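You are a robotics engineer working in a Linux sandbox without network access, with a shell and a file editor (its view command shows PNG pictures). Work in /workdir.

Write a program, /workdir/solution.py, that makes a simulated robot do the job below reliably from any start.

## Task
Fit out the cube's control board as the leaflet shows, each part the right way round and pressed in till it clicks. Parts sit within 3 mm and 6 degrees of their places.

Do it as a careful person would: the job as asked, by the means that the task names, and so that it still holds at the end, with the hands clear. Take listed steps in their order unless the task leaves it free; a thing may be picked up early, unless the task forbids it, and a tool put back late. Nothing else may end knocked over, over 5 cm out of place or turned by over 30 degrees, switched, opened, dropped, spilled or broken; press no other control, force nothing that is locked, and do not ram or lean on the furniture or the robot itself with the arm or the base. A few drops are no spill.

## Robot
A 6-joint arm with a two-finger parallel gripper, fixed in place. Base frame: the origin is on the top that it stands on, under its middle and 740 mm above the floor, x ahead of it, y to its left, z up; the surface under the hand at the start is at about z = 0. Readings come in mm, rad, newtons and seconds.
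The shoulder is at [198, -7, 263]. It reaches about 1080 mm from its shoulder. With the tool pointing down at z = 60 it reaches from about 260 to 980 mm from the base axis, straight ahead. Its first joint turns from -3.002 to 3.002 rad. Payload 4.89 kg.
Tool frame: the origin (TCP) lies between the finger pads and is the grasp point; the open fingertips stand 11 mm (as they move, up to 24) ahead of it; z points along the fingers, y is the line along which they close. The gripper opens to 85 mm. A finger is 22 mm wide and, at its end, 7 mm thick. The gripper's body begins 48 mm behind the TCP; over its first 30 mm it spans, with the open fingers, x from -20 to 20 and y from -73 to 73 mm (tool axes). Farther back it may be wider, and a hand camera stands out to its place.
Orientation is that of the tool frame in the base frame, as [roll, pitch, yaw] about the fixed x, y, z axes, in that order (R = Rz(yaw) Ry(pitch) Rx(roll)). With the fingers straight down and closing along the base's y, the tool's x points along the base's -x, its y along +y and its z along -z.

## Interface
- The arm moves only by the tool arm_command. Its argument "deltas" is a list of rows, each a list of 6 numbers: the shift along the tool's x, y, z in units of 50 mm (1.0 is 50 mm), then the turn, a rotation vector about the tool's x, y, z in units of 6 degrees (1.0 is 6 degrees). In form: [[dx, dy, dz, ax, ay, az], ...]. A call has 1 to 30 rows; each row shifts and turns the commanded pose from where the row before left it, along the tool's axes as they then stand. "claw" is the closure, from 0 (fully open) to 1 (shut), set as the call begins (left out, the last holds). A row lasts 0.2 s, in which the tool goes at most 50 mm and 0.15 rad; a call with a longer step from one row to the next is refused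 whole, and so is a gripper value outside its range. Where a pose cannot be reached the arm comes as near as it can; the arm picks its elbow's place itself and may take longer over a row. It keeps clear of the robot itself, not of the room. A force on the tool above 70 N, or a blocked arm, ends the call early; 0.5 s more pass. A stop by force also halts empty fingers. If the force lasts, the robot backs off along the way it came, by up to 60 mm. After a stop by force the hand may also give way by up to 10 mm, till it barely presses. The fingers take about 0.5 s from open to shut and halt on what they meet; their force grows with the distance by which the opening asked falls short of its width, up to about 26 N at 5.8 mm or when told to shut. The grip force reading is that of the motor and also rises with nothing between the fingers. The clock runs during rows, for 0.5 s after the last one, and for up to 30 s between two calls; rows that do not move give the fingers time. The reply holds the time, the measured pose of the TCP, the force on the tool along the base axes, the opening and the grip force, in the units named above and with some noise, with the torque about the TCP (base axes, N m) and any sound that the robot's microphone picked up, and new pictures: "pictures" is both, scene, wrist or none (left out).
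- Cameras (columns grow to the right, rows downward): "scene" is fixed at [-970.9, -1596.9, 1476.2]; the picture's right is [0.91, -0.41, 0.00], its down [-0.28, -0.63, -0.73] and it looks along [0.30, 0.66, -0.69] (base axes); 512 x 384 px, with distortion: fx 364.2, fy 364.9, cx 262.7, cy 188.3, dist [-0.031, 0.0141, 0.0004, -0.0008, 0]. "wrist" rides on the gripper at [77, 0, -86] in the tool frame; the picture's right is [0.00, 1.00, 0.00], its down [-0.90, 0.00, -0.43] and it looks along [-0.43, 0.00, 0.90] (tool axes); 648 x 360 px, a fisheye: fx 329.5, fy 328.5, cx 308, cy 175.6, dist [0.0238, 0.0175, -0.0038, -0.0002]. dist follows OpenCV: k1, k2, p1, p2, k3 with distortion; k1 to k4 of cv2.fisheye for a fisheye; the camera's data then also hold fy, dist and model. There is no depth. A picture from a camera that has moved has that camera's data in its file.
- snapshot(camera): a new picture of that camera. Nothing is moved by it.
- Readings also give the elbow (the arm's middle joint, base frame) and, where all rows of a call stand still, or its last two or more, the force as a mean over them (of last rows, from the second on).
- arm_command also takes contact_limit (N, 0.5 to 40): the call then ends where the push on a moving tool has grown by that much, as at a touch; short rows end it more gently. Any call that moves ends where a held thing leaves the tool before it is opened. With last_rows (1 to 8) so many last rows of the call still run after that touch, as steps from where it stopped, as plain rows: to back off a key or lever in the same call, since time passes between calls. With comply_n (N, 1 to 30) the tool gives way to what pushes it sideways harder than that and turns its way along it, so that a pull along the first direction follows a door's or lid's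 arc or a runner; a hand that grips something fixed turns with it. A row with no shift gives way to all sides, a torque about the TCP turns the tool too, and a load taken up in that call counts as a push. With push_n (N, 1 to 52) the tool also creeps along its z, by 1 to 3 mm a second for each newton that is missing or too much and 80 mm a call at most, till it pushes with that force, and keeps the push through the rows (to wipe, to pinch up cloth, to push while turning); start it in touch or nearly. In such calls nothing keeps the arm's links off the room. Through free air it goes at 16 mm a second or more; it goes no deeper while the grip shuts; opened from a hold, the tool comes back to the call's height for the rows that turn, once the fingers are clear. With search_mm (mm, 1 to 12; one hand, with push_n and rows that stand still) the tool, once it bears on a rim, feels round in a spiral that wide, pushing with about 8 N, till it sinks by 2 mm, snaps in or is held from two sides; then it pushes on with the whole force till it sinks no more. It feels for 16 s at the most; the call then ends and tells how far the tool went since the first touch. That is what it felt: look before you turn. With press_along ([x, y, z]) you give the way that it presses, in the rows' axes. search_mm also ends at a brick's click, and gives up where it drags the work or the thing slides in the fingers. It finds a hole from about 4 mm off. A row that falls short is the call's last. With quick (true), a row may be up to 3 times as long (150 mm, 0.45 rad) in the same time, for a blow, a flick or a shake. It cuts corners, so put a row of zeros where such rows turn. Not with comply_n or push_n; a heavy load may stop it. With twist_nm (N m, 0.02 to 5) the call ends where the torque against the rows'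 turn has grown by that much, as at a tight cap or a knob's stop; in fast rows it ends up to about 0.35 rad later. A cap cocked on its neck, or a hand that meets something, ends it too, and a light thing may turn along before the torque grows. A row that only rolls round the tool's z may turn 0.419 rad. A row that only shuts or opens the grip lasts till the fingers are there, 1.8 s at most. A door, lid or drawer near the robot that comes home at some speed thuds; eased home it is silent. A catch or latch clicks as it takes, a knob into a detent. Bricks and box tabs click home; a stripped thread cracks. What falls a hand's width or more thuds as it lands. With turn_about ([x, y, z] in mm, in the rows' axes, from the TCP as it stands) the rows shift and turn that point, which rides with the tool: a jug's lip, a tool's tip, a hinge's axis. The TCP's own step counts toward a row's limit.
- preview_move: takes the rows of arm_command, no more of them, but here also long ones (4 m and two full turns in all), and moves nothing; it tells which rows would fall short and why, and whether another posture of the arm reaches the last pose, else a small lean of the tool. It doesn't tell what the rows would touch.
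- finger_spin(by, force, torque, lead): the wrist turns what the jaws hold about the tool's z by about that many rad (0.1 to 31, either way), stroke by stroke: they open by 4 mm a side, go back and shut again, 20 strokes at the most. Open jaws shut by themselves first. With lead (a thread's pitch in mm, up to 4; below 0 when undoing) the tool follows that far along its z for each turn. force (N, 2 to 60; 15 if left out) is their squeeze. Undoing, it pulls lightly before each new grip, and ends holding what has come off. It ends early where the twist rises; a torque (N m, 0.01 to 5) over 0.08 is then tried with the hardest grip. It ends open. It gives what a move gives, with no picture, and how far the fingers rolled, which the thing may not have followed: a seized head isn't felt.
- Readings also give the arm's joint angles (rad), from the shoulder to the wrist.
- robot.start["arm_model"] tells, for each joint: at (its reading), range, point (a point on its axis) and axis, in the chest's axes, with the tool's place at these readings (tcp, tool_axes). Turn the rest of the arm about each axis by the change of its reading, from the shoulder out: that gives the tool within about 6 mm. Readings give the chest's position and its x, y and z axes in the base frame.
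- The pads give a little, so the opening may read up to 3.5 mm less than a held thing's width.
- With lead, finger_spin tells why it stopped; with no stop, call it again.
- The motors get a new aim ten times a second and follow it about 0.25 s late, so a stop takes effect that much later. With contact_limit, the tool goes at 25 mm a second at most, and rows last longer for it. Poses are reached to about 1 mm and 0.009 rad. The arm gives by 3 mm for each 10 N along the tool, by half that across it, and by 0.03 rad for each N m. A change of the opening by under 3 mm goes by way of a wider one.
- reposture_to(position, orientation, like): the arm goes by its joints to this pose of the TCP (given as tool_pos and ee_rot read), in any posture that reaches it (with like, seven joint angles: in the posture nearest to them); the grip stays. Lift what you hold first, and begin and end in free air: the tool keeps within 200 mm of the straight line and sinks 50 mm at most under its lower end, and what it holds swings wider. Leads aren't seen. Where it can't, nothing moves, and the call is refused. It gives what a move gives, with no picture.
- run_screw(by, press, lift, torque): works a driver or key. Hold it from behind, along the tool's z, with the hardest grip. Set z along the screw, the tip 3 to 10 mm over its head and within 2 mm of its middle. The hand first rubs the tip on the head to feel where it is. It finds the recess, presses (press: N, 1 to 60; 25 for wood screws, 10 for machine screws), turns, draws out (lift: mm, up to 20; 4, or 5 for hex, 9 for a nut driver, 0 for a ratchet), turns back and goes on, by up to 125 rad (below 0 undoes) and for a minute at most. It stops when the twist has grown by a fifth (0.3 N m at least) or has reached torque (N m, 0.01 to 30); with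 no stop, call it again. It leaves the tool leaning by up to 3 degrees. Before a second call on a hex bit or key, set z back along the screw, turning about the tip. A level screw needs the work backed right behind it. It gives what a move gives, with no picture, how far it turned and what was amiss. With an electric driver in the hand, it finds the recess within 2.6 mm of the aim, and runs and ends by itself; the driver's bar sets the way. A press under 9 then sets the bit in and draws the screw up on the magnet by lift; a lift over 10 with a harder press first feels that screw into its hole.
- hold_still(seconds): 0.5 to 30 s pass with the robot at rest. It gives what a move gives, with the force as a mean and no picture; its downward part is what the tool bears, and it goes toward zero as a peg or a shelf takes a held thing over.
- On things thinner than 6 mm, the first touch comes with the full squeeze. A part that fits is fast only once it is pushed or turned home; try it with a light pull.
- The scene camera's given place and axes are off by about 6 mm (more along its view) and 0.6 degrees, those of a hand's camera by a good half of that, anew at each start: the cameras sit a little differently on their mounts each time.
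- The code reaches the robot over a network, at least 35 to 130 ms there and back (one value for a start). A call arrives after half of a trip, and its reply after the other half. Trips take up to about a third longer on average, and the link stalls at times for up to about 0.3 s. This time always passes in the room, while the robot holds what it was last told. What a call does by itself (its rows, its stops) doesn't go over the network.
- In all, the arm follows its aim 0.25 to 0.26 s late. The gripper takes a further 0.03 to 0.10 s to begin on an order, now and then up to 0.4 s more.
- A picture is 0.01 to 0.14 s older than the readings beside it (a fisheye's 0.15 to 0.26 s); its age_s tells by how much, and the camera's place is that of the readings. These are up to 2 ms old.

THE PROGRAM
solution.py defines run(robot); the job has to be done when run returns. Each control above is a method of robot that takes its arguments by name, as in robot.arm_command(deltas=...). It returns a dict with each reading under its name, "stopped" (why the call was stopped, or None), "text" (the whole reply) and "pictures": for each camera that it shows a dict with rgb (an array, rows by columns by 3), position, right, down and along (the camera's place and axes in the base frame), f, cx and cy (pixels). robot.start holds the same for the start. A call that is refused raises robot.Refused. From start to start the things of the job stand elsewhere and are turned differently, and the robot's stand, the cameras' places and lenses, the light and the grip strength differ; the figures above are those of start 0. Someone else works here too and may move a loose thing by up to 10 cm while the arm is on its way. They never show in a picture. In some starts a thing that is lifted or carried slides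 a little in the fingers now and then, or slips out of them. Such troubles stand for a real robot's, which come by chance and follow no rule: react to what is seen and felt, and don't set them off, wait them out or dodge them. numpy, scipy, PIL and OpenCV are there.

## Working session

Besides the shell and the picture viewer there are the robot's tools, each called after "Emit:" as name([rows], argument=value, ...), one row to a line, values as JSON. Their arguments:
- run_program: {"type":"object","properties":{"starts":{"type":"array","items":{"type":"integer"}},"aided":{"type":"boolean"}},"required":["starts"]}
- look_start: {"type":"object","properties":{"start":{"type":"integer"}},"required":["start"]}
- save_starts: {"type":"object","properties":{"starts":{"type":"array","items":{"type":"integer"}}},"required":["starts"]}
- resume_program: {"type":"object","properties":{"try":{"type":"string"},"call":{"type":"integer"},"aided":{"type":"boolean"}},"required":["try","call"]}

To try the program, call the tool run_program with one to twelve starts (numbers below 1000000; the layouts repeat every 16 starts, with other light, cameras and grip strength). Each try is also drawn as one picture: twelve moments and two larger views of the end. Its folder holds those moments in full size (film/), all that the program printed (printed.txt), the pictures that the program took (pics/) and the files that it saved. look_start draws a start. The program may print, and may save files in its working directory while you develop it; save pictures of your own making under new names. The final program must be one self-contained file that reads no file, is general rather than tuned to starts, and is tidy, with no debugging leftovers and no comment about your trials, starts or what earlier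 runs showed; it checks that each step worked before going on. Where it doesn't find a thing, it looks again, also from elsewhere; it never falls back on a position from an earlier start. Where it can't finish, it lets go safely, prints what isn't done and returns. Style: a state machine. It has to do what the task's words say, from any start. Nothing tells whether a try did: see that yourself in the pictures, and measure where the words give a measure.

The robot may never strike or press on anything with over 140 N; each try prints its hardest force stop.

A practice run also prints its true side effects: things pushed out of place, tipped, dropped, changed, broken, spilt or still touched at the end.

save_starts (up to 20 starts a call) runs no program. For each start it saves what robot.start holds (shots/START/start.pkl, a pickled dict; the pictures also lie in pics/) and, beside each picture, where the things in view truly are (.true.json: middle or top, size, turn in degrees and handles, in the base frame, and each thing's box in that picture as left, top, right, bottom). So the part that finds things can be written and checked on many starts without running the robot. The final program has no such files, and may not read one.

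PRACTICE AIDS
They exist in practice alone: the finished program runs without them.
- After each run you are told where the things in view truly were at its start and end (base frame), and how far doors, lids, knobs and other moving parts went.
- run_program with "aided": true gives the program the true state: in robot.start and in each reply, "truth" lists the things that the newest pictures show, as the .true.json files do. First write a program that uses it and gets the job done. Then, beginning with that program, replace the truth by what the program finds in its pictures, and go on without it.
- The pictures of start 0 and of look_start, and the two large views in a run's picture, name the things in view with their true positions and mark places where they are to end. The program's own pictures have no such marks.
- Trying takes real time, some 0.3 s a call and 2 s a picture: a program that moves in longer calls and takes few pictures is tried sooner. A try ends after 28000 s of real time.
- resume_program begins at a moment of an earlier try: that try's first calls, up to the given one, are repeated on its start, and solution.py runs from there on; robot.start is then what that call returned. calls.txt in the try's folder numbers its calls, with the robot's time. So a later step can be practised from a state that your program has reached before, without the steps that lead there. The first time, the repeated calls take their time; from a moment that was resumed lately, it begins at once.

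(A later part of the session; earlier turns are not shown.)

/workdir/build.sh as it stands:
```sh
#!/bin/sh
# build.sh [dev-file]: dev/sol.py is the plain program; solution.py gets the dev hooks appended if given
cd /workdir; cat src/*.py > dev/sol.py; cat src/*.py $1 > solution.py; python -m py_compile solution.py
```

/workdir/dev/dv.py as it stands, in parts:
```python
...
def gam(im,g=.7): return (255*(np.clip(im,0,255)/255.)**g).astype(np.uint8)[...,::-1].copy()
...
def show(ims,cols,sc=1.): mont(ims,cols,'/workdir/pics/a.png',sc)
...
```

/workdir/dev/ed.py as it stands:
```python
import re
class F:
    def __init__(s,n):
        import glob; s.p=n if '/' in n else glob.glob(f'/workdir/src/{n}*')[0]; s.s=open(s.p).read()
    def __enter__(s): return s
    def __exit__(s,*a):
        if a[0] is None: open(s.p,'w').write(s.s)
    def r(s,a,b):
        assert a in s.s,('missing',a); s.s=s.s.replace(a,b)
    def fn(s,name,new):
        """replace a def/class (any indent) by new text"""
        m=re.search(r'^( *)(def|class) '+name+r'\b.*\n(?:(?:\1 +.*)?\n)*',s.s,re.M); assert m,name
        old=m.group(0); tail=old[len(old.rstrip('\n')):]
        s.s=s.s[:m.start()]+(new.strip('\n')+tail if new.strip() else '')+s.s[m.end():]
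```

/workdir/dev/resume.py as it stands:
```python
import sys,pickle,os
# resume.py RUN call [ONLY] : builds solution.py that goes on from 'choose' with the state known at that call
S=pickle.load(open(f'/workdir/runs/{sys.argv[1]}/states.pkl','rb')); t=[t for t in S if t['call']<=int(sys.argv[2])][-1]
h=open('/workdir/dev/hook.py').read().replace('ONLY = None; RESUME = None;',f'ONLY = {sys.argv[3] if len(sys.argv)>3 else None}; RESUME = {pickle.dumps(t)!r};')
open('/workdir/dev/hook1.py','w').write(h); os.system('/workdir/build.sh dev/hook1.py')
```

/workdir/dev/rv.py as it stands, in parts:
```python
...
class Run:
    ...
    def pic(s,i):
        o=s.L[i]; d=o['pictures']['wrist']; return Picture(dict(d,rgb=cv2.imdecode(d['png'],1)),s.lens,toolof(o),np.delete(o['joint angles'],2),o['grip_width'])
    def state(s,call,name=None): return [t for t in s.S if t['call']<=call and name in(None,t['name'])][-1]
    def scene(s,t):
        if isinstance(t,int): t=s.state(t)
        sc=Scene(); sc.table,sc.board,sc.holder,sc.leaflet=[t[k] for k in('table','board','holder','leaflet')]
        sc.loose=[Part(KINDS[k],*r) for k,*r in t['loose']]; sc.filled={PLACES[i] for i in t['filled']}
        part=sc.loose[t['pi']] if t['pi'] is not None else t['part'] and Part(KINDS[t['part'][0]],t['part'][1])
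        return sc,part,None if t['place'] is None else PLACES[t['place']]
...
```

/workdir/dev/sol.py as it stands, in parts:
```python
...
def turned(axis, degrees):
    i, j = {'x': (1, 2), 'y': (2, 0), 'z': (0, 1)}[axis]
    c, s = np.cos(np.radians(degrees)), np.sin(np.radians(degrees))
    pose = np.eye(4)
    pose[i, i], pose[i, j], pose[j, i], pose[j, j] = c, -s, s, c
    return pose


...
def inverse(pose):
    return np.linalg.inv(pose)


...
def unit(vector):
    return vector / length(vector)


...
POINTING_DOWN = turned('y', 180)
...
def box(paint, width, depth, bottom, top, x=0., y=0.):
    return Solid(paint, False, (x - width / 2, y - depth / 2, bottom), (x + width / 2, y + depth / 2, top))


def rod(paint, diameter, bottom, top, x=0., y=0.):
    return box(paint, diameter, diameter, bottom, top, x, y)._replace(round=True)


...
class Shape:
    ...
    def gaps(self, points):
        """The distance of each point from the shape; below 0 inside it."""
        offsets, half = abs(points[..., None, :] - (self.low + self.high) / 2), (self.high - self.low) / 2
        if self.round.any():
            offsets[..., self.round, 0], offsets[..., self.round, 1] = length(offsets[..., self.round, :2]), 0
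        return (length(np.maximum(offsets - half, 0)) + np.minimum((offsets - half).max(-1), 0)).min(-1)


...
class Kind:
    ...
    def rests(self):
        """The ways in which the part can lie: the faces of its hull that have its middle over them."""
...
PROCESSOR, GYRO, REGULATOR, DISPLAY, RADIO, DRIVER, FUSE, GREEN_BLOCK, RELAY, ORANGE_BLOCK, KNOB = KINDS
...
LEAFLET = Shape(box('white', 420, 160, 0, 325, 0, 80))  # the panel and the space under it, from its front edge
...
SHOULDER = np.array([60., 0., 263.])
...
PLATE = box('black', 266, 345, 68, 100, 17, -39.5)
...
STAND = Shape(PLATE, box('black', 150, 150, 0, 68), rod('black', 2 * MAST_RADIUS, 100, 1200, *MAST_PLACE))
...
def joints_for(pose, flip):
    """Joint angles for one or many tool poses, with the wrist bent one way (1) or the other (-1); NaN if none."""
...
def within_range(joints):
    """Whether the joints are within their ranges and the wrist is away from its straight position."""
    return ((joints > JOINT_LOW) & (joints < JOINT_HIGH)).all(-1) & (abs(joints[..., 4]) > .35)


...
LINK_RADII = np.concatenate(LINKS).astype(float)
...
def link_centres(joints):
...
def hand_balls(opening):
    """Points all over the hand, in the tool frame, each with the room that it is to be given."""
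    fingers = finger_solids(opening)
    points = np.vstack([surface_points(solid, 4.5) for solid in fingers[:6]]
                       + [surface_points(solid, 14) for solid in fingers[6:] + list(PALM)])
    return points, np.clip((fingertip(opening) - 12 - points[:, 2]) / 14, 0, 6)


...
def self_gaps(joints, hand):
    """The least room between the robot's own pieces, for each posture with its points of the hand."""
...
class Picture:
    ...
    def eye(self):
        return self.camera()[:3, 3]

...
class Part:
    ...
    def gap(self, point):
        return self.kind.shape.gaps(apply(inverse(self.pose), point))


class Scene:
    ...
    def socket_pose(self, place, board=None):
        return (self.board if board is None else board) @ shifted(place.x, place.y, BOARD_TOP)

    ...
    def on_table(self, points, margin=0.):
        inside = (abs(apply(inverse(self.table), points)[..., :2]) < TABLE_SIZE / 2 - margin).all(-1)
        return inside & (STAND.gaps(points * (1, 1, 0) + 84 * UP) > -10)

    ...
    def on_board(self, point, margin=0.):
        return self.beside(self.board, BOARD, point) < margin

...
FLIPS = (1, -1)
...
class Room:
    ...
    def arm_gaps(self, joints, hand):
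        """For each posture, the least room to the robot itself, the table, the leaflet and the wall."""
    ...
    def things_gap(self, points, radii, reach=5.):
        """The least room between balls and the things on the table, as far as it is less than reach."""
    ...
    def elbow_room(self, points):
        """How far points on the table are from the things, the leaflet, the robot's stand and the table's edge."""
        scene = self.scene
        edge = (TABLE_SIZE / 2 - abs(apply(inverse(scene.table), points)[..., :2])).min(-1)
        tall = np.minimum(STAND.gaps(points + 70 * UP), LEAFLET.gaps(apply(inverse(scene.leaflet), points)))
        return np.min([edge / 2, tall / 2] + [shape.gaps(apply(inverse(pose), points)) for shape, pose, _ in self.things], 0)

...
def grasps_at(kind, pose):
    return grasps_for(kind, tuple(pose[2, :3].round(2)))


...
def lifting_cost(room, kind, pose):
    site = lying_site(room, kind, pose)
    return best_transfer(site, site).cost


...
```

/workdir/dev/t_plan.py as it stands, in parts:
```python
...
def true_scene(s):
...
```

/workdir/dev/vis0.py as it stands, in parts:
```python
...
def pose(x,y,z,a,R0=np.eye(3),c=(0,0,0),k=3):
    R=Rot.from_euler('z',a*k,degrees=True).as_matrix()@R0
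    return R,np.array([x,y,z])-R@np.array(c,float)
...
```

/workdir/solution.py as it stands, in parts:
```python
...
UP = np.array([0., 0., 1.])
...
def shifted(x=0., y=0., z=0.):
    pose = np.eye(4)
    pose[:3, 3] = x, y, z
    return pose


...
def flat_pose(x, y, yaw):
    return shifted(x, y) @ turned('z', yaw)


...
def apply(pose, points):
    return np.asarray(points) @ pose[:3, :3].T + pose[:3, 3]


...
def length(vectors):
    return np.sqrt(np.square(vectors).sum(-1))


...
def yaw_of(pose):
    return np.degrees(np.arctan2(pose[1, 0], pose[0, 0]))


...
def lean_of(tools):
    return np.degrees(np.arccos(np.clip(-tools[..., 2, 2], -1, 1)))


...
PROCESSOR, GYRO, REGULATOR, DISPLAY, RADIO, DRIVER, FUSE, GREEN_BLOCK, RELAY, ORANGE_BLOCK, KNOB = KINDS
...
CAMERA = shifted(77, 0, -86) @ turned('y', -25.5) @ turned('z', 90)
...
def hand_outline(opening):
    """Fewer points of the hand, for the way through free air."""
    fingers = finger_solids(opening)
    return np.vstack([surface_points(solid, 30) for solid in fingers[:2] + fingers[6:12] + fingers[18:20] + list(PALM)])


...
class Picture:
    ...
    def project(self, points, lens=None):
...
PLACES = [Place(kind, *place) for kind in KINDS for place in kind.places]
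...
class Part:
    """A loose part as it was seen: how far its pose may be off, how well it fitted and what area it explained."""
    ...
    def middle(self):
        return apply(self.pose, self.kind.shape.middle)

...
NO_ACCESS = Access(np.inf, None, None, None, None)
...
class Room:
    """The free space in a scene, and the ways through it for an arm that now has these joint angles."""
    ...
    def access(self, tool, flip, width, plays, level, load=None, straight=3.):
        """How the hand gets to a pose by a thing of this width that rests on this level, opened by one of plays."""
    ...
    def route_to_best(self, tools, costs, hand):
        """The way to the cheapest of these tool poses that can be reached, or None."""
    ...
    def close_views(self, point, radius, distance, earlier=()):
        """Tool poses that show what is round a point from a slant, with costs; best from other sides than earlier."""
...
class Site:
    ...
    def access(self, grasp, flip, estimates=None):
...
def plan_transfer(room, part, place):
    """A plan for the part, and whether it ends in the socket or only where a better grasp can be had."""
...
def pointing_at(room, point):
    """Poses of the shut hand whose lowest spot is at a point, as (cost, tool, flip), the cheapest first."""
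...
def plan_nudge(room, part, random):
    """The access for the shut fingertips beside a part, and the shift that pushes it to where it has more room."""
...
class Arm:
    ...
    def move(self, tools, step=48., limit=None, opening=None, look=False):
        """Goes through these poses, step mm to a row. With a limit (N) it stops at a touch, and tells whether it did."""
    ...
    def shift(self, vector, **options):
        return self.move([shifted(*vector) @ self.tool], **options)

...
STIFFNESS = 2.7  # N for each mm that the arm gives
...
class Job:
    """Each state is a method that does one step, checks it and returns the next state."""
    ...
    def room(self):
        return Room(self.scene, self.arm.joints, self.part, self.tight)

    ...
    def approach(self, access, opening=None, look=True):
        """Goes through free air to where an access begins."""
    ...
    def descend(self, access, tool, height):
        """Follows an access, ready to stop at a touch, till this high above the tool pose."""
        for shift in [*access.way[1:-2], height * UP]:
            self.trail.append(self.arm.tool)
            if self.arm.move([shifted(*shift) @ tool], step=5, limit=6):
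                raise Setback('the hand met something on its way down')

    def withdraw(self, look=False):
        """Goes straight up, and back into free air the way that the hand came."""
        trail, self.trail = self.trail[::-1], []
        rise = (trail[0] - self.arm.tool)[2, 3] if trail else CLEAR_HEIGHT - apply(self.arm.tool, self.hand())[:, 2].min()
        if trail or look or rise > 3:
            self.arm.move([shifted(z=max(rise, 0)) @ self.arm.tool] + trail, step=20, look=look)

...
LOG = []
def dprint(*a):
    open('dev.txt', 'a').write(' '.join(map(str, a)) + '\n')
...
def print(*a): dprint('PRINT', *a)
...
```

```bash
cd /workdir/dev
python - <<'E'
from rv import *
R=Run('017_start15'); ims=[]
for c in (15,368):
    p=R.pic(c); im=gam(p.data['rgb'])
    for x in range(-160,161,20):
        for y in range(-160,161,20):
            u=p.project(np.array([x,y,0.])).astype(int); cv2.circle(im,u.tolist(),1,(0,0,255) if max(abs(x),abs(y))==80 else (0,255,0) if max(abs(x),abs(y))==120 else (255,0,0),-1)
    ims.append(im)
R3=Run('016_start3')
for c in (7,8):
    p=R3.pic(c); im=gam(p.data['rgb'])
    for x in range(-160,161,20):
        for y in range(-160,161,20):
            u=p.project(np.array([x,y,0.])).astype(int); cv2.circle(im,u.tolist(),1,(0,0,255) if max(abs(x),abs(y))==80 else (0,255,0) if max(abs(x),abs(y))==120 else (255,0,0),-1)
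    ims.append(im)
show(ims,2)
t=R.state(24); sc,part,place=R.scene(t); part=Part(PROCESSOR,flat_pose(121,-177,160),.5); sc.loose.append(part); room=Room(sc,t['joints'],part)
t0=time.time(); p,d=plan_transfer(room,part,PLACES[0]); print(p.cost,d,time.time()-t0)
t0=time.time(); a,push=plan_nudge(room,part,np.random.default_rng(0)); print(a.cost,push,time.time()-t0)
r=room.route_to_best(*room.close_views(part.middle,part.kind.shape.radius,175),hand_outline(85)); print(r and (r[-1]@CAMERA)[:3,3])
E
```

```text
inf True 3.2175309658050537
4.215997093716774 [-1.74  9.85  0.  ] 55.27437996864319
[ 265.37 -256.    151.26]
```

View /workdir/pics/a.png

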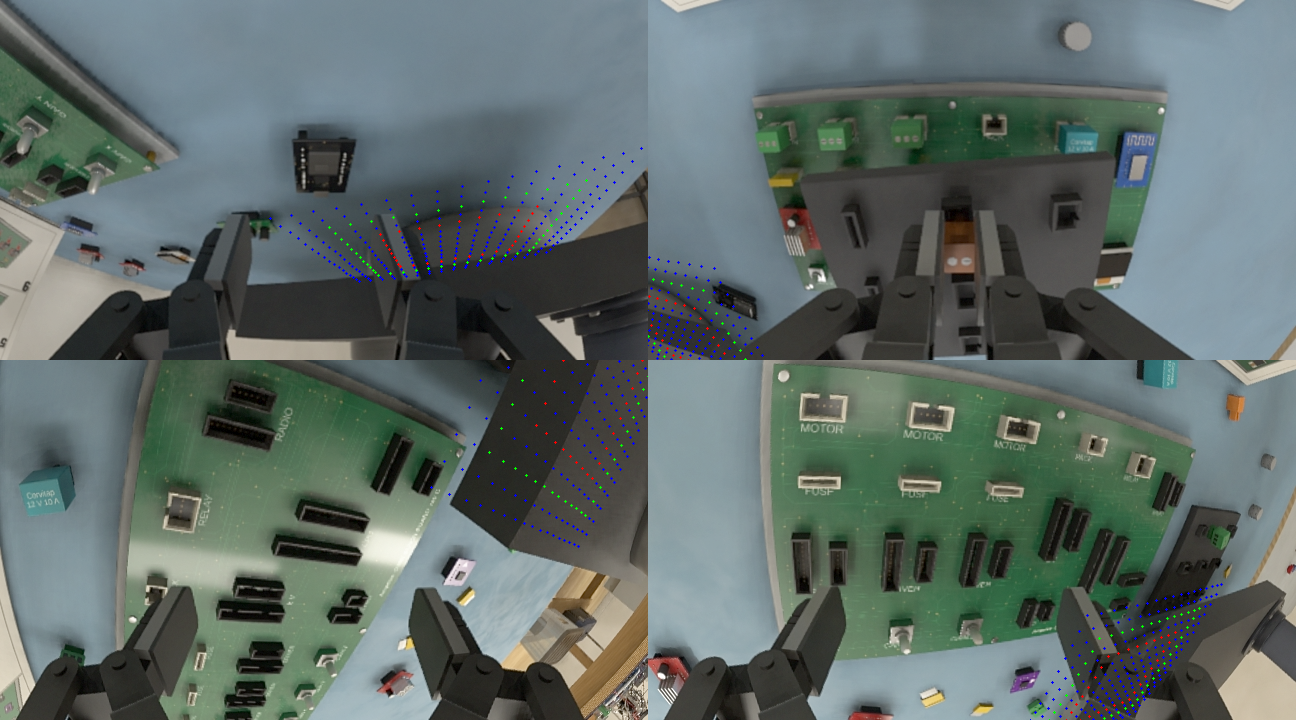

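```bash
cd /workdir/dev; python resume.py 020_start15 14 "{15}"; cat >> ../solution.py <<'E'
def choose(self):
    arm = self.arm
    for near, lean, way in (((84, -240), 60, (0, -1, 0)), ((101, -592), 30, (-1, 0, 0)), ((84, -454), 0, (0, -1, 0)), ((30, -474), 45, (0, 1, 0)), ((51, -580), 15, (-1, 0, 0)), ((175, -173), 45, (1, 0, 0)), ((363, -659), 30, (1, 0, 0)), ((312, 13), 60, (0, 1, 0))):
        self.part = part = min(self.scene.loose, key=lambda p: length(p.middle[:2] - near)); room = self.room()
        top = apply(part.pose, part.kind.crown) if part.pose[2, 2] > .9 else apply(part.pose, part.kind.shape.corners[0].mean(0)) * (1, 1, 2)
        for c, tool, flip in pointing_at(room, top):
            a = room.access(tool, flip, 0, (.1,), top[2]) if abs(lean_of(tool) - lean) < 1 else NO_ACCESS
            if a.cost < np.inf: break
        else: dprint('NONE', near); continue
        try:
            self.approach(a, 0); self.descend(a, a.tool, 4); arm.move([shifted(z=-6) @ a.tool], step=1, limit=4)
            dprint('DRAG', part.kind.name); arm.shift(np.array(way) * 30 - UP * (4 - arm.force[2]) / STIFFNESS, step=3, limit=20); arm.move([], look=True)
        except Setback as e: dprint('SETBACK', e)
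        self.withdraw(look=True)
        dprint('TRUE', near, [(t['centre'], t['yaw'], t['tilt']) for t in LOG[-1]['truth'] if length(np.subtract(t['centre'][:2], np.add(near, np.multiply(way[:2], 15)))) < 26], round(yaw_of(part.pose)))
Job.choose = choose
E
```

```text
(no output)
```

Emit:
resume_program(try="020_start15", call=15, aided=true)

```text
start 15: the program ran to its end; ended at 213 s after 51 calls; force stops 0; side effects: none; picture: runs/026_start15/film.png
truly, at the start (base frame, mm): control board middle [250.0, -430.0, 19.0], turned -90.0 degrees; black processor module middle [84.0, -240.0, 7.0], turned 158.0 degrees; green regulator module middle [175.0, -173.0, 11.0], turned -102.0 degrees; purple gyro module middle [312.0, 13.0, 7.0], turned 61.0 degrees; blue radio module middle [372.0, -218.0, 7.0], turned 15.0 degrees; white display module middle [318.0, -111.0, 8.0], turned -94.0 degrees; red driver module middle [460.0, -144.0, 13.0], turned 48.0 degrees; red driver module middle [374.0, -340.0, 13.0], turned 16.0 degrees; red driver module middle [447.0, -74.0, 13.0], turned -16.0 degrees; green terminal block middle [363.0, -659.0, 12.0], turned -147.0 degrees; green terminal block middle [475.0, -744.0, 7.0], turned 146.0 degrees; teal relay middle [383.0, -594.0, 13.0], turned 88.0 degrees; grey knob middle [374.0, -503.0, 8.0], turned 13.0 degrees; leaflet middle [509.0, -424.0, 133.0], turned -91.0 degrees
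truly, at the end (base frame, mm): control board middle [250.0, -430.0, 19.0], turned -90.0 degrees; black processor module middle [85.0, -249.0, 7.0], turned 157.0 degrees; green regulator module middle [181.0, -174.0, 11.0], turned -96.0 degrees; purple gyro module middle [313.0, 44.0, 7.0], turned 61.0 degrees; blue radio module middle [372.0, -218.0, 7.0], turned 15.0 degrees; white display module middle [318.0, -111.0, 8.0], turned -94.0 degrees; red driver module middle [460.0, -144.0, 13.0], turned 48.0 degrees; red driver module middle [374.0, -340.0, 13.0], turned 16.0 degrees; red driver module middle [447.0, -74.0, 13.0], turned -16.0 degrees; green terminal block middle [363.0, -659.0, 12.0], turned -147.0 degrees; green terminal block middle [475.0, -744.0, 7.0], turned 146.0 degrees; green terminal block middle [31.0, -450.0, 7.0], turned 140.0 degrees; orange terminal block middle [230.0, -697.0, 23.0], turned 7.0 degrees; teal relay middle [383.0, -594.0, 13.0], turned 88.0 degrees; grey knob middle [53.0, -579.0, 8.0], turned -70.0 degrees; grey knob middle [374.0, -503.0, 8.0], turned 13.0 degrees
open [0, 1, 2, 3, 4, 5, 6, 7, 8, 9, 10, 11, 12, 13, 14, 15, 16, 17, 18] real 144 calls 51 t 213.0 cpu 2
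```

```bash
cd /workdir; grep -h -B1 -A2 "^DRAG" runs/026_start15/dev.txt | grep -v '^--' | cut -c1-100;  grep -h "^TRUE\|^NONE\|^SETB" runs/026_start15/dev.txt
```

```text
    4 87.3 10 L4 [84.0, -256.9, 32.6] [0.3, -0.4, 1.4] w 0.3  stopped in row 7:  
DRAG processor
    5 90.2 11 L20 [83.9, -286.0, 31.5] [-0.4, -1.1, 0.1] w 0.3    
    6 91.2 2  [83.8, -285.9, 31.6] [-0.18, 0.08, 0.16] w 0.3 PIC   
    10 101.2 12 L4 [101.6, -595.7, 27.9] [-0.3, 1.0, 1.2] w 0.3  stopped in row 10  
DRAG fuse
    11 104.0 11 L20 [71.7, -594.5, 26.8] [0.1, -0.1, -0.5] w 0.3    
    12 105.1 2  [71.8, -594.5, 26.9] [0.22, 0.06, -0.04] w 0.3 PIC   
    18 126.8 11 L4 [87.3, -454.7, 29.5] [1.1, -0.1, 0.3] w 0.3  stopped in row 7:  
DRAG fuse
    19 129.7 11 L20 [86.3, -483.4, 28.1] [-0.3, 0.2, -0.2] w 0.3    
    20 130.7 2  [86.3, -483.4, 28.2] [0.24, -0.34, -0.23] w 0.3 PIC   
    24 140.6 10 L4 [36.6, -475.5, 38.9] [-0.4, -0.5, 1.9] w 0.3  stopped in row 8:  
DRAG green block
    25 143.5 11 L20 [37.4, -446.0, 39.0] [-0.1, -1.9, 3.6] w 0.3    
    26 144.5 2  [37.4, -446.0, 38.9] [-0.02, -1.24, 3.37] w 0.3 PIC   
    30 154.2 10 L4 [48.9, -587.3, 42.1] [-0.1, 0.2, 1.1] w 0.3  stopped in row 8:  
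DRAG knob
    31 157.0 11 L20 [18.7, -587.2, 40.7] [0.5, -0.4, 0.8] w 0.3    
    32 158.1 2  [18.7, -587.3, 40.7] [0.02, 0.01, -0.29] w 0.3 PIC   
    36 169.5 10 L4 [187.1, -172.6, 40.5] [0.6, -0.2, 0.2] w 0.3  stopped in row 7:  
DRAG regulator
    37 172.3 11 L20 [216.5, -172.3, 39.5] [-0.1, 0.8, 0.2] w 0.3    
    38 173.3 2  [216.6, -172.4, 39.5] [-0.26, 0.27, 0.42] w 0.3 PIC   
    47 207.1 10 L4 [320.0, 25.7, 34.6] [-0.9, -0.8, 1.6] w 0.3  stopped in row 8:  
DRAG gyro
    48 209.9 11 L20 [320.2, 55.4, 34.2] [0.0, -1.5, 6.1] w 0.3    
    49 210.9 2  [320.2, 55.5, 34.2] [0.3, -1.41, 4.93] w 0.3 PIC   
TRUE (84, -240) [([85.0, -249.0, 7.0], 157.0, 0)] 158
TRUE (101, -592) [([100.0, -592.0, 2.0], 159.0, 86)] 159
TRUE (84, -454) [([81.0, -463.0, 2.0], 93.0, 86)] 90
TRUE (30, -474) [([31.0, -450.0, 7.0], 140.0, 90)] -38
TRUE (51, -580) [([53.0, -579.0, 8.0], -70.0, 0)] 20
TRUE (175, -173) [([181.0, -174.0, 11.0], -96.0, 0)] -102
SETBACK the hand met something on its way down
TRUE (363, -659) [([363.0, -659.0, 12.0], -147.0, 0)] 51
TRUE (312, 13) [([313.0, 44.0, 7.0], 61.0, 0)] -119
```

```bash
cd /workdir/dev; python - <<'E'
from ed import F
with F('30') as f:
    f.r("box('black', 150, 150, 0, 68)","rod('black', 225, 0, 68)")
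with F('40') as f:
    f.r("[(np.eye(4), PLATE)]","[(np.eye(4), solid) for solid in STAND.solids[:2]]")
E
cat > t_why.py <<'E'
from rv import *
def why(room,part):
    out=[]
    for g in grasps_at(part.kind,part.pose):
        for flip in FLIPS:
            best=None
            for gr in g:
                tool=part.pose@gr.tool; j=joints_for(tool,flip)
                if not within_range(j): r=(-999,'range')
                else:
                    h=hand_outline(gr.width+5); c=link_centres(j[None]); P=apply(tool,h); pts,rad=hand_balls(gr.width+5)
                    r=(room.arm_gaps(j[None],h)[0].round(),'hand-stand %.0f self %.0f table %.0f things %.1f low %.1f cost %.1f'%(STAND.gaps(P).min(),self_gaps(j[None],P[None])[0],(c[0,:,2]-LINK_RADII).min()-25,room.things_gap(apply(tool,pts),rad),(apply(tool,pts)[:,2]-rad).min(),gr.cost))
                if best is None or r[0]>best[0]: best=r
            out.append((best[0],gr.width,flip,round(lean_of(tool)),tool[:3,2].round(1).tolist(),'cam',tool[2,0].round(1),best[1]))
    for o in sorted(out,reverse=True)[:8]: print(*o)
if __name__=='__main__':
    R=Run('017_start15'); t=R.state(24); sc,part,place=R.scene(t); part=Part(PROCESSOR,flat_pose(121,-177,160),.5); sc.loose.append(part); why(Room(sc,t['joints'],part),part)
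E
python t_why.py
```

```text
13.0 58.0 1 60 [-0.8, 0.3, -0.5] cam 0.9 hand-stand 13 self 13 table 18 things -0.8 low 3.1 cost 1.9
13.0 58.0 1 60 [-0.8, 0.3, -0.5] cam -0.9 hand-stand 13 self 13 table 18 things -0.8 low -28.3 cost 1.9
10.0 58.0 1 55 [-0.8, 0.3, -0.6] cam 0.8 hand-stand 10 self 10 table 26 things 2.6 low 3.2 cost 1.0
10.0 58.0 1 55 [-0.8, 0.3, -0.6] cam -0.8 hand-stand 10 self 10 table 26 things 2.6 low -17.0 cost 1.0
8.0 58.0 1 50 [-0.7, 0.3, -0.6] cam 0.8 hand-stand 8 self 8 table 26 things 3.2 low 3.3 cost 2.2
8.0 58.0 1 50 [-0.7, 0.3, -0.6] cam -0.8 hand-stand 8 self 8 table 26 things 3.2 low -5.5 cost 2.2
8.0 58.0 -1 50 [-0.7, 0.3, -0.6] cam 0.8 hand-stand 8 self 8 table 22 things 3.2 low 3.3 cost 2.2
8.0 58.0 -1 50 [-0.7, 0.3, -0.6] cam -0.8 hand-stand 8 self 8 table 22 things 3.2 low -5.5 cost 2.2
```

```bash
cd /workdir/dev; cat t_nudge.py; cat t_spot.py | head -12; ls found*.pkl | tr '\n' ' '; nproc; for r in ../runs/01[3-7]_start*; do grep -h -B1 "^SETBACK.*left the" $r/dev.txt | grep "^    [0-9]" | awk -v r=${r##*/} '{print r,$1}'; done | wc -l
```

```text
from rv import *
R=Run('015_start4'); t=R.state(196,'make_plan'); sc,part,place=R.scene(t); rg=np.random.default_rng(int(sys.argv[1])); n=0
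while n<14:
    xy=rg.uniform((-135,0),(0,80)); part.pose=sc.board@shifted(*xy,BOARD_TOP)@turned('z',rg.uniform(0,360))@FUSE.rests[0]; room=Room(sc,t['joints'],part); P=apply(part.pose,FUSE.points)+UP
    if room.things_gap(P,np.zeros(len(P)))<0: continue
    n+=1; txt=str(xy.round()); t0=time.time()
    for _ in range(3):
        c=lifting_cost(room,FUSE,part.pose)
        if c<np.inf: txt+=f' lift {c:.1f}'; break
        a,push=plan_nudge(room,part,rg); txt+=f' nudge {push}'
        if push is None: break
        part.pose=shifted(*push*.9)@part.pose
    print(txt,round(time.time()-t0),flush=True)
from dv import *
TR=json.load(open('truth.json'))
SN={'cpu':PROCESSOR,'regulator':REGULATOR,'gyro':GYRO,'radio':RADIO,'display':DISPLAY,'driver':DRIVER,'fuse':FUSE,'green':GREEN_BLOCK,'orange':ORANGE_BLOCK,'relay':RELAY,'knob':KNOB}
NAMES.update(SN)
def scene_of(s):
    L=load(f'00[78]_start{s}'); lens=np.zeros(10); P=[pic(o,lens) for o in L if 'wrist' in o['pictures']]
    sc=Scene(); fn=f'/tmp/sc{s}.pkl'
    if os.path.exists(fn): sc.table,sc.board,sc.leaflet,sc.holder=pickle.load(open(fn,'rb'))
    else:
        sc.table=find_table(L[0]['pictures']['scene'])
        B=[find_board(p) for p in P]; sc.board=max(B,key=lambda b:b[1])[0]
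        sc.leaflet=find_leaflet(sc,P); sc.holder=find_holder(sc,P)
found0.pkl found1.pkl found10.pkl found11.pkl found12.pkl found13.pkl found14.pkl found15.pkl found2.pkl found3.pkl found4.pkl found5.pkl found6.pkl found7.pkl found8.pkl found9.pkl 2
19grep: ../runs/013_start4/dev.txt: No such file or directory
```

```bash
cd /workdir/dev; python - <<'E'
from ed import F
with F('50') as f:
    f.r("return inside & (STAND.gaps(points * (1, 1, 0) + 84 * UP) > -10)","return inside & (STAND.gaps(points * (1, 1, 0) + 10 * UP) > 0)")
with F('90') as f:
    f.r("self.cells = cells[scene.on_table(cells, 20)]","self.cells = cells[scene.on_table(cells, 20) & (STAND.gaps(cells) > 40)]")
E
cat > t_rescue.py <<'E'
from t_plan import *
def case(mode,seed):
    rg=np.random.default_rng(seed); s=rg.choice([0,1,2,4,5,6,7,8,9,10,11,12,13,14,15]); sc=true_scene(s); q=joints_for(shifted(450,0,250)@POINTING_DOWN,1)
    i=rg.integers(19) if mode=='M' else rg.integers(8,19); place=PLACES[i]
    for p in PLACES[:i]:
        sc.filled.add(p); o=[x for x in sc.loose if x.kind is p.kind]
        if o: sc.loose.remove(o[0])
    o=[x for x in sc.loose if x.kind is place.kind]
    if not o: return
    part=o[0]; p0=part.pose; k=part.kind; room=Room(sc,q,part)
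    for _ in range(999):
        d=turned('z',rg.uniform(0,360))[:3,0]*rg.uniform(30,100)
        if mode=='M': part.pose=shifted(*d-UP*apply(p0,k.points)[:,2].min())@p0
        else: part.pose=shifted(*d*.9)@sc.socket_pose(place)@turned('z',rg.uniform(0,360))@k.rests[0 if k is FUSE else rg.integers(len(k.rests))]
        P=apply(part.pose,k.points)+UP
        if room.things_gap(P,np.zeros(len(P)))>0 and sc.on_table(part.middle,25) and (mode=='M' or sc.on_board(part.middle,-5)) and LEAFLET.gaps(apply(inverse(sc.leaflet),P)).min()>0: return s,room,part,rg
if __name__=='__main__':
  mode=sys.argv[1]; n=Counter()
  for seed in eval(sys.argv[2]):
    c=case(mode,seed)
    if not c: continue
    s,room,part,rg=c; t0=time.time(); txt=f'{seed} L{s} {part.kind.name} {(part.middle if mode=="M" else apply(inverse(room.scene.board),part.middle)).round()[:2]} up {part.pose[2,:3].round(1)}'; ok=False
    for it in range(5):
        if lifting_cost(room,part.kind,part.pose)<np.inf: ok=True; break
        if len(sys.argv)>3 or it==4: break
        a,push=plan_nudge(room,part,rg); txt+=f' {None if push is None else push[:2].round()}'
        if push is None: break
        part.pose=shifted(*push*.9)@part.pose
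    n['ok' if ok and not it else 'nudged' if ok else 'FAIL']+=1
    if it or not ok: print(txt,'ok' if ok else 'FAIL',round(time.time()-t0),flush=True)
  print(n)
E
export OMP_NUM_THREADS=1 OPENBLAS_NUM_THREADS=1; (timeout 550 python t_rescue.py M "range(300)" x > /tmp/m.txt &  timeout 550 python t_rescue.py D "range(120)" x > /tmp/d.txt; wait); cat /tmp/m.txt; cut -d' ' -f1,3- /tmp/d.txt | sed 's/FAIL.*//' | tr -s ' ' | tr '\n' ';'
```

```text
8 L11 driver [594. 239.] up [0. 0. 1.] FAIL 0
14 L2 orange block [568.  77.] up [0. 1. 0.] FAIL 2
16 L9 fuse [ 596. -208.] up [0.  1.  0.1] FAIL 1
23 L0 green block [ 419. -953.] up [0. 1. 0.] FAIL 0
26 L13 fuse [ 667. -184.] up [0.  1.  0.1] FAIL 0
27 L0 green block [ 429. -888.] up [0. 1. 0.] FAIL 0
29 L15 processor [  18. -243.] up [0. 0. 1.] FAIL 1
39 L15 fuse [  63. -602.] up [0.  1.  0.1] FAIL 0
52 L15 green block [ 431. -656.] up [0. 0. 1.] FAIL 8
120 L5 knob [672. -45.] up [0. 0. 1.] FAIL 0
122 L13 orange block [ 915. -171.] up [0. 1. 0.] FAIL 0
131 L7 green block [ 124. -213.] up [0. 1. 0.] FAIL 0
160 L0 fuse [ 151. -742.] up [0.  1.  0.1] FAIL 0
163 L7 orange block [ 510. -199.] up [0. 1. 0.] FAIL 2
190 L5 fuse [ 983. -189.] up [0.  1.  0.1] FAIL 0
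224 L13 fuse [ 904. -203.] up [0.  1.  0.1] FAIL 0
226 L14 green block [ 348. -978.] up [0. 1. 0.] FAIL 0
237 L12 fuse [ 941. -289.] up [0.  1.  0.1] FAIL 0
252 L13 fuse [ 783. -284.] up [0.  1.  0.1] FAIL 0
276 L10 orange block [ 526. -680.] up [0. 1. 0.] FAIL 0
Counter({'ok': 280, 'FAIL': 20})
1 green block [-51. 38.] up [0. 1. 0.] ;2 fuse [-38. -37.] up [0. 1. 0.1] ;3 fuse [-136. -36.] up [0. 1. 0.1] ;8 green block [-139. 29.] up [1. 0. 0.] ;9 knob [-109. -36.] up [0. 0. 1.] ;12 fuse [-64. 13.] up [0. 1. 0.1] ;14 knob [-41. -42.] up [0. 1. 0.] ;20 green block [-70. 49.] up [1. 0. 0.] ;23 orange block [49. 46.] up [1. 0. 0.] ;25 fuse [-103. 18.] up [0. 1. 0.1] ;28 knob [-47. -46.] up [0. 1. 0.] ;32 fuse [-6. -2.] up [0. 1. 0.1] ;34 fuse [-104. -47.] up [0. 1. 0.1] ;35 green block [-58. 46.] up [-1. 0. 0.] ;38 green block [-56. 38.] up [1. 0. 0.] ;41 knob [-14. 26.] up [0. 1. 0.] ;44 fuse [ 2. 66.] up [0. 1. 0.1] ;46 knob [-59. 14.] up [0. 0. 1.] ;51 knob [-106. -42.] up [0. 1. 0.] ;53 fuse [-51. 47.] up [0. 1. 0.1] ;54 fuse [ -9. -31.] up [0. 1. 0.1] ;56 orange block [45. 31.] up [-1. 0. 0.] ;66 knob [ -0. -69.] up [0. 1. 0.] ;67 green block [-0. 41.] up [ 0. -1. 0.] ;71 fuse [-17. -38.] up [0. 1. 0.1] ;72 knob [-14. -53.] up [0. 1. 0.] ;75 fuse [43. 68.] up [0. 1. 0.1] ;82 knob [ 0. -31.] up [0. 1. 0.] ;88 fuse [-52. -46.] up [0. 1. 0.1] ;94 fuse [40. 53.] up [0. 1. 0.1] ;97 orange block [ 1. 48.] up [-1. 0. 0.] ;99 green block [-78. 49.] up [0. 1. 0.] ;102 fuse [ 1. 55.] up [0. 1. 0.1] ;107 orange block [73. 40.] up [-1. 0. 0.] ;111 fuse [-6. 54.] up [0. 1. 0.1] ;113 fuse [-72. 16.] up [0. 1. 0.1] ;115 orange block [80. 35.] up [1. 0. 0.] ;116 fuse [-121. 22.] up [0. 1. 0.1] ;119 knob [-87. -79.] up [0. 1. 0.] ;Counter({'ok': ';
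```

```bash
cd /workdir/dev; python - <<'E'
from ed import F
with F('70') as f:
    f.fn('plan_nudge','''def possible_nudges(room, part, random):
    """Random accesses for the shut fingertips beside a part, each with a direction and how far it can push that way."""
    def free_travel(points, radii, way, least, most):
        return next((far for far in range(0, most, 2) if room.things_gap(points + (far + 2) * way, radii) < least), most)

    points, (hand, radii) = apply(part.pose, part.kind.points), hand_balls(0)
    level, top = points[:, 2].min(), points[:, 2].max()
    raised, no_room = points + 2 * UP, np.zeros(len(points))
    least = min(room.things_gap(raised, no_room), 0) - 1.5
    ways = [(way, free_travel(raised, no_room, way, least, 60)) for way in (turned('z', side)[:3, 0] for side in range(0, 360, 10))]
    ways, hands = [(way, far) for way, far in ways if far > 3], pointing_at(room, part.middle)
    for _ in range(8000 if ways and hands else 0):
        (way, far), (_, tool, flip) = ways[random.integers(len(ways))], hands[int(len(hands) * random.random() ** 2)]
        aside, height = random.normal(0, part.kind.shape.radius / 3), random.uniform(level + 1.5, max(top - 2, level + 1.5))
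        tool = shifted(*aside * np.cross(way, UP) + (height - part.middle[2]) * UP) @ tool
        balls = apply(tool, hand)
        back, low = 0, balls[balls[:, 2] < top + 3]
        while (gap := min(part.gap(low).min(), part.gap(low + 5 * UP).min())) < 1.5:
            back, low = back + 2 - gap, low - (2 - gap) * way
        if back > 4 and (far := free_travel(balls - (back + 2) * way, radii, way, 1, far + 4) - 4) > 3:
            access, end = (room.access(shifted(*ahead * way) @ tool, flip, 0, (.1,), level) for ahead in (-back, far + 2 - back))
            if access.cost + end.cost < np.inf:
                yield access._replace(cost=access.cost + (aside / 4) ** 2 + (height - level) / 4), way, far


def plan_nudge(room, part, random):
    """The access for the shut fingertips beside a part, and the shift that pushes it to where it has more room."""
    options = [(np.inf, NO_ACCESS, None)]
    for access, way, most in itertools.islice(possible_nudges(room, part, random), 30):
        for far in {min(most, far) for far in (12, 30, 60)}:
            middle = part.middle + far * way
            cramped = abs(length((middle - SHOULDER)[:2]) - 500) - 2 * min(room.elbow_room(middle), 40) - far
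            cost = min(lifting_cost(room, part.kind, shifted(*far * way) @ part.pose), 100 + cramped / 5)
            options.append((cost + access.cost / 2, access, (far + 2) * way))
    return min(options, key=lambda option: option[0])[1:]
''')
with F('./t_rescue.py') as f:
    f.r("        part.pose=shifted(*push*.9)@part.pose\n","""        m=part.middle
        for j in range(200):
            T=shifted(*m+push-2*unit(push)+np.r_[rg.normal(0,1+j/50,2),0])@turned('z',rg.normal(0,12))@shifted(*-m)@part.pose; P=apply(T,part.kind.points)+UP
            if room.things_gap(P,np.zeros(len(P)))>-.3: break
        part.pose=T
""")
E
export OMP_NUM_THREADS=1 OPENBLAS_NUM_THREADS=1; M=$(grep FAIL /tmp/m.txt | grep -v Counter | cut -d' ' -f1 | tr '\n' ','); D=$(grep FAIL /tmp/d.txt | grep -v Counter| cut -d' ' -f1 | tr '\n' ','); echo $M > m.seeds; echo $D > d.seeds; (timeout 570 python t_rescue.py M "$M" > /tmp/m2.txt 2>&1 &  timeout 570 python t_rescue.py D "$D" > /tmp/d2.txt 2>&1; wait); cat /tmp/m2.txt /tmp/d2.txt | sed 's/up \[[^]]*\]//' | tr -s ' ' | tr -d .
```

```text
8 L11 driver [594 239] None FAIL 0
14 L2 orange block [568 77] [ 11 -61] ok 378
16 L9 fuse [ 596 -208] [-54 -31] ok 40
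23 L0 green block [ 419 -953] [-21 58] ok 1
26 L13 fuse [ 667 -184] [-11 -61] ok 15
27 L0 green block [ 429 -888] [-30 52] ok 1
29 L15 processor [ 18 -243] [ 11 -61] ok 75
39 L15 fuse [ 63 -602] [31 54] ok 4
1 L8 green block [-51 38] [14 2] [ 7 -4] ok 107
2 L13 fuse [-38 -37] [12 -7] [ 9 11] [-1 8] [ 6 -8] FAIL 60
3 L13 fuse [-136 -36] [ 14 -17] ok 8
8 L11 green block [-139 29] [ 9 -3] ok 41
9 L7 knob [-109 -36] [ 9 -16] ok 250
12 L10 fuse [-64 13] [-2 6] [-6 2] [-1 6] [-5 4] FAIL 74
```

```bash
cd /workdir/dev; python - <<'E'
from ed import F
with F('70') as f:
    f.r('''    raised, no_room = points + 2 * UP, np.zeros(len(points))
    least = min(room.things_gap(raised, no_room), 0) - 1.5
    ways = [(way, free_travel(raised, no_room, way, least, 60)) for''','''    core, no_room = part.middle + (points - part.middle) * (.6, .6, 1) + 2 * UP, np.zeros(len(points))  # its corners swerve
    least = min(room.things_gap(core, no_room), 1) - 1
    ways = [(way, free_travel(core, no_room, way, least, 60)) for''')
    f.fn('plan_nudge','''def plan_nudge(room, part, random):
    """The access for the shut fingertips beside a part, and the shift that pushes it to where it has more room."""
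    options = []
    for access, way, most in itertools.islice(possible_nudges(room, part, random), 40):
        for far in {min(most, far) for far in (16, 36, 60)}:
            middle = part.middle + far * way
            cramped = abs(length((middle - SHOULDER)[:2]) - 500) / 2 - 2 * min(room.elbow_room(middle + 5 * UP), 40) - far / 2
            options.append((cramped + access.cost + random.normal(0, 3), access, (far + 2) * way))
    tried = []
    for _, access, push in sorted(options, key=lambda option: option[0]):
        if len(tried) < 14 and all(length(push - other) > 5 for _, other in tried):
            tried.append((access, push))
            if lifting_cost(room, part.kind, shifted(*push) @ part.pose) < 8:
                return access, push
    return tried[0] if tried else (NO_ACCESS, None)
''')
E
export OMP_NUM_THREADS=1 OPENBLAS_NUM_THREADS=1; (timeout 570 python t_rescue.py M "$(cat m.seeds)" > /tmp/m2.txt 2>&1 &  timeout 570 python t_rescue.py D "$(cat d.seeds)" > /tmp/d2.txt 2>&1; wait); cat /tmp/m2.txt /tmp/d2.txt | sed 's/up \[[^]]*\]//' | tr -s ' ' | tr -d .
```

```text
8 L11 driver [594 239] None FAIL 0
14 L2 orange block [568 77] [-47 -40] ok 9
16 L9 fuse [ 596 -208] [30 35] [ 0 18] ok 15
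23 L0 green block [ 419 -953] [-31 54] ok 1
26 L13 fuse [ 667 -184] [-21 -58] ok 1
27 L0 green block [ 429 -888] [-54 31] ok 1
29 L15 processor [ 18 -243] [ -0 -62] ok 3
39 L15 fuse [ 63 -602] [47 40] ok 1
52 L15 green block [ 431 -656] [-61 -11] ok 18
120 L5 knob [672 -45] [-58 -21] ok 15
122 L13 orange block [ 915 -171] [-47 -40] [-40 -47] ok 124
131 L7 green block [ 124 -213] [ 47 -40] ok 12
160 L0 fuse [ 151 -742] [-47 40] ok 1
163 L7 orange block [ 510 -199] [ 11 -61] ok 10
190 L5 fuse [ 983 -189] [-62 0] ok 1
224 L13 fuse [ 904 -203] [-7 4] [-24 -9] ok 4
226 L14 green block [ 348 -978] [ 0 62] ok 1
237 L12 fuse [ 941 -289] [-61 -11] ok 1
252 L13 fuse [ 783 -284] [ 61 -11] ok 3
276 L10 orange block [ 526 -680] [-31 -54] ok 1
Counter({'nudged': 19, 'FAIL': 1})
1 L8 green block [-51 38] [-47 -17] ok 9
2 L13 fuse [-38 -37] [ 12 -10] [-12 7] [10 -6] [-4 5] FAIL 21
3 L13 fuse [-136 -36] [ 18 -15] ok 3
8 L11 green block [-139 29] [31 54] ok 2
9 L7 knob [-109 -36] [ 9 -5] ok 17
12 L10 fuse [-64 13] [ 0 10] [-5 4] [-4 -5] [-6 5] FAIL 62
14 L2 knob [-41 -42] [ -2 -12] ok 5
20 L14 green block [-70 49] [ 0 62] ok 4
23 L0 orange block [49 46] [10 26] ok 5
25 L8 fuse [-103 18] [ 10 -12] [ 1 -6] None FAIL 47
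28 L10 knob [-47 -46] [-62 0] ok 1
32 L14 fuse [-6 -2] [4 5] [-7 -4] [-6 -1] [8 1] FAIL 66
34 L0 fuse [-104 -47] [18 -3] [12 0] [ 4 -5] [ 8 -1] FAIL 41
35 L1 green block [-58 46] [62 0] ok 3
38 L4 green block [-56 38] [11 61] ok 4
41 L10 knob [-14 26] [ 26 -10] [61 11] ok 14
44 L11 fuse [ 2 66] [ 61 -11] ok 1
46 L8 knob [-59 14] [ -0 -26] ok 23
51 L6 knob [-106 -42] [-14 -8] ok 7
53 L12 fuse [-51 47] [ 6 -10] ok 4
54 L5 fuse [ -9 -31] [26 10] [5 6] [47 40] ok 30
56 L6 orange block [45 31] [22 38] ok 4
66 L15 knob [ -0 -69] [-61 11] ok 1
67 L12 green block [-0 41] [54 31] ok 4
71 L15 fuse [-17 -38] [7 4] [ -0 -34] [ 0 18] [-6 0] ok 27
72 L15 knob [-14 -53] [-47 -40] ok 2
75 L10 fuse [43 68] [-24 -14] ok 2
82 L11 knob [ 0 -31] [ 6 -17] ok 5
88 L8 fuse [-52 -46] [ 4 11] ok 8
94 L0 fuse [40 53] [61 11] ok 1
97 L2 orange block [ 1 48] [-4 7] ok 8
99 L15 green block [-78 49] [-0 -8] [-1 8] [-1 -8] [0 6] FAIL 74
102 L7 fuse [ 1 55] [-47 -40] ok 1
107 L1 orange block [73 40] [ 7 37] ok 5
111 L8 fuse [-6 54] [-58 -21] ok 2
113 L5 fuse [-72 16] [ 23 -28] [ 3 -5] [ 24 -29] [ 5 -4] FAIL 36
115 L10 orange block [80 35] [ 0 38] ok 6
```

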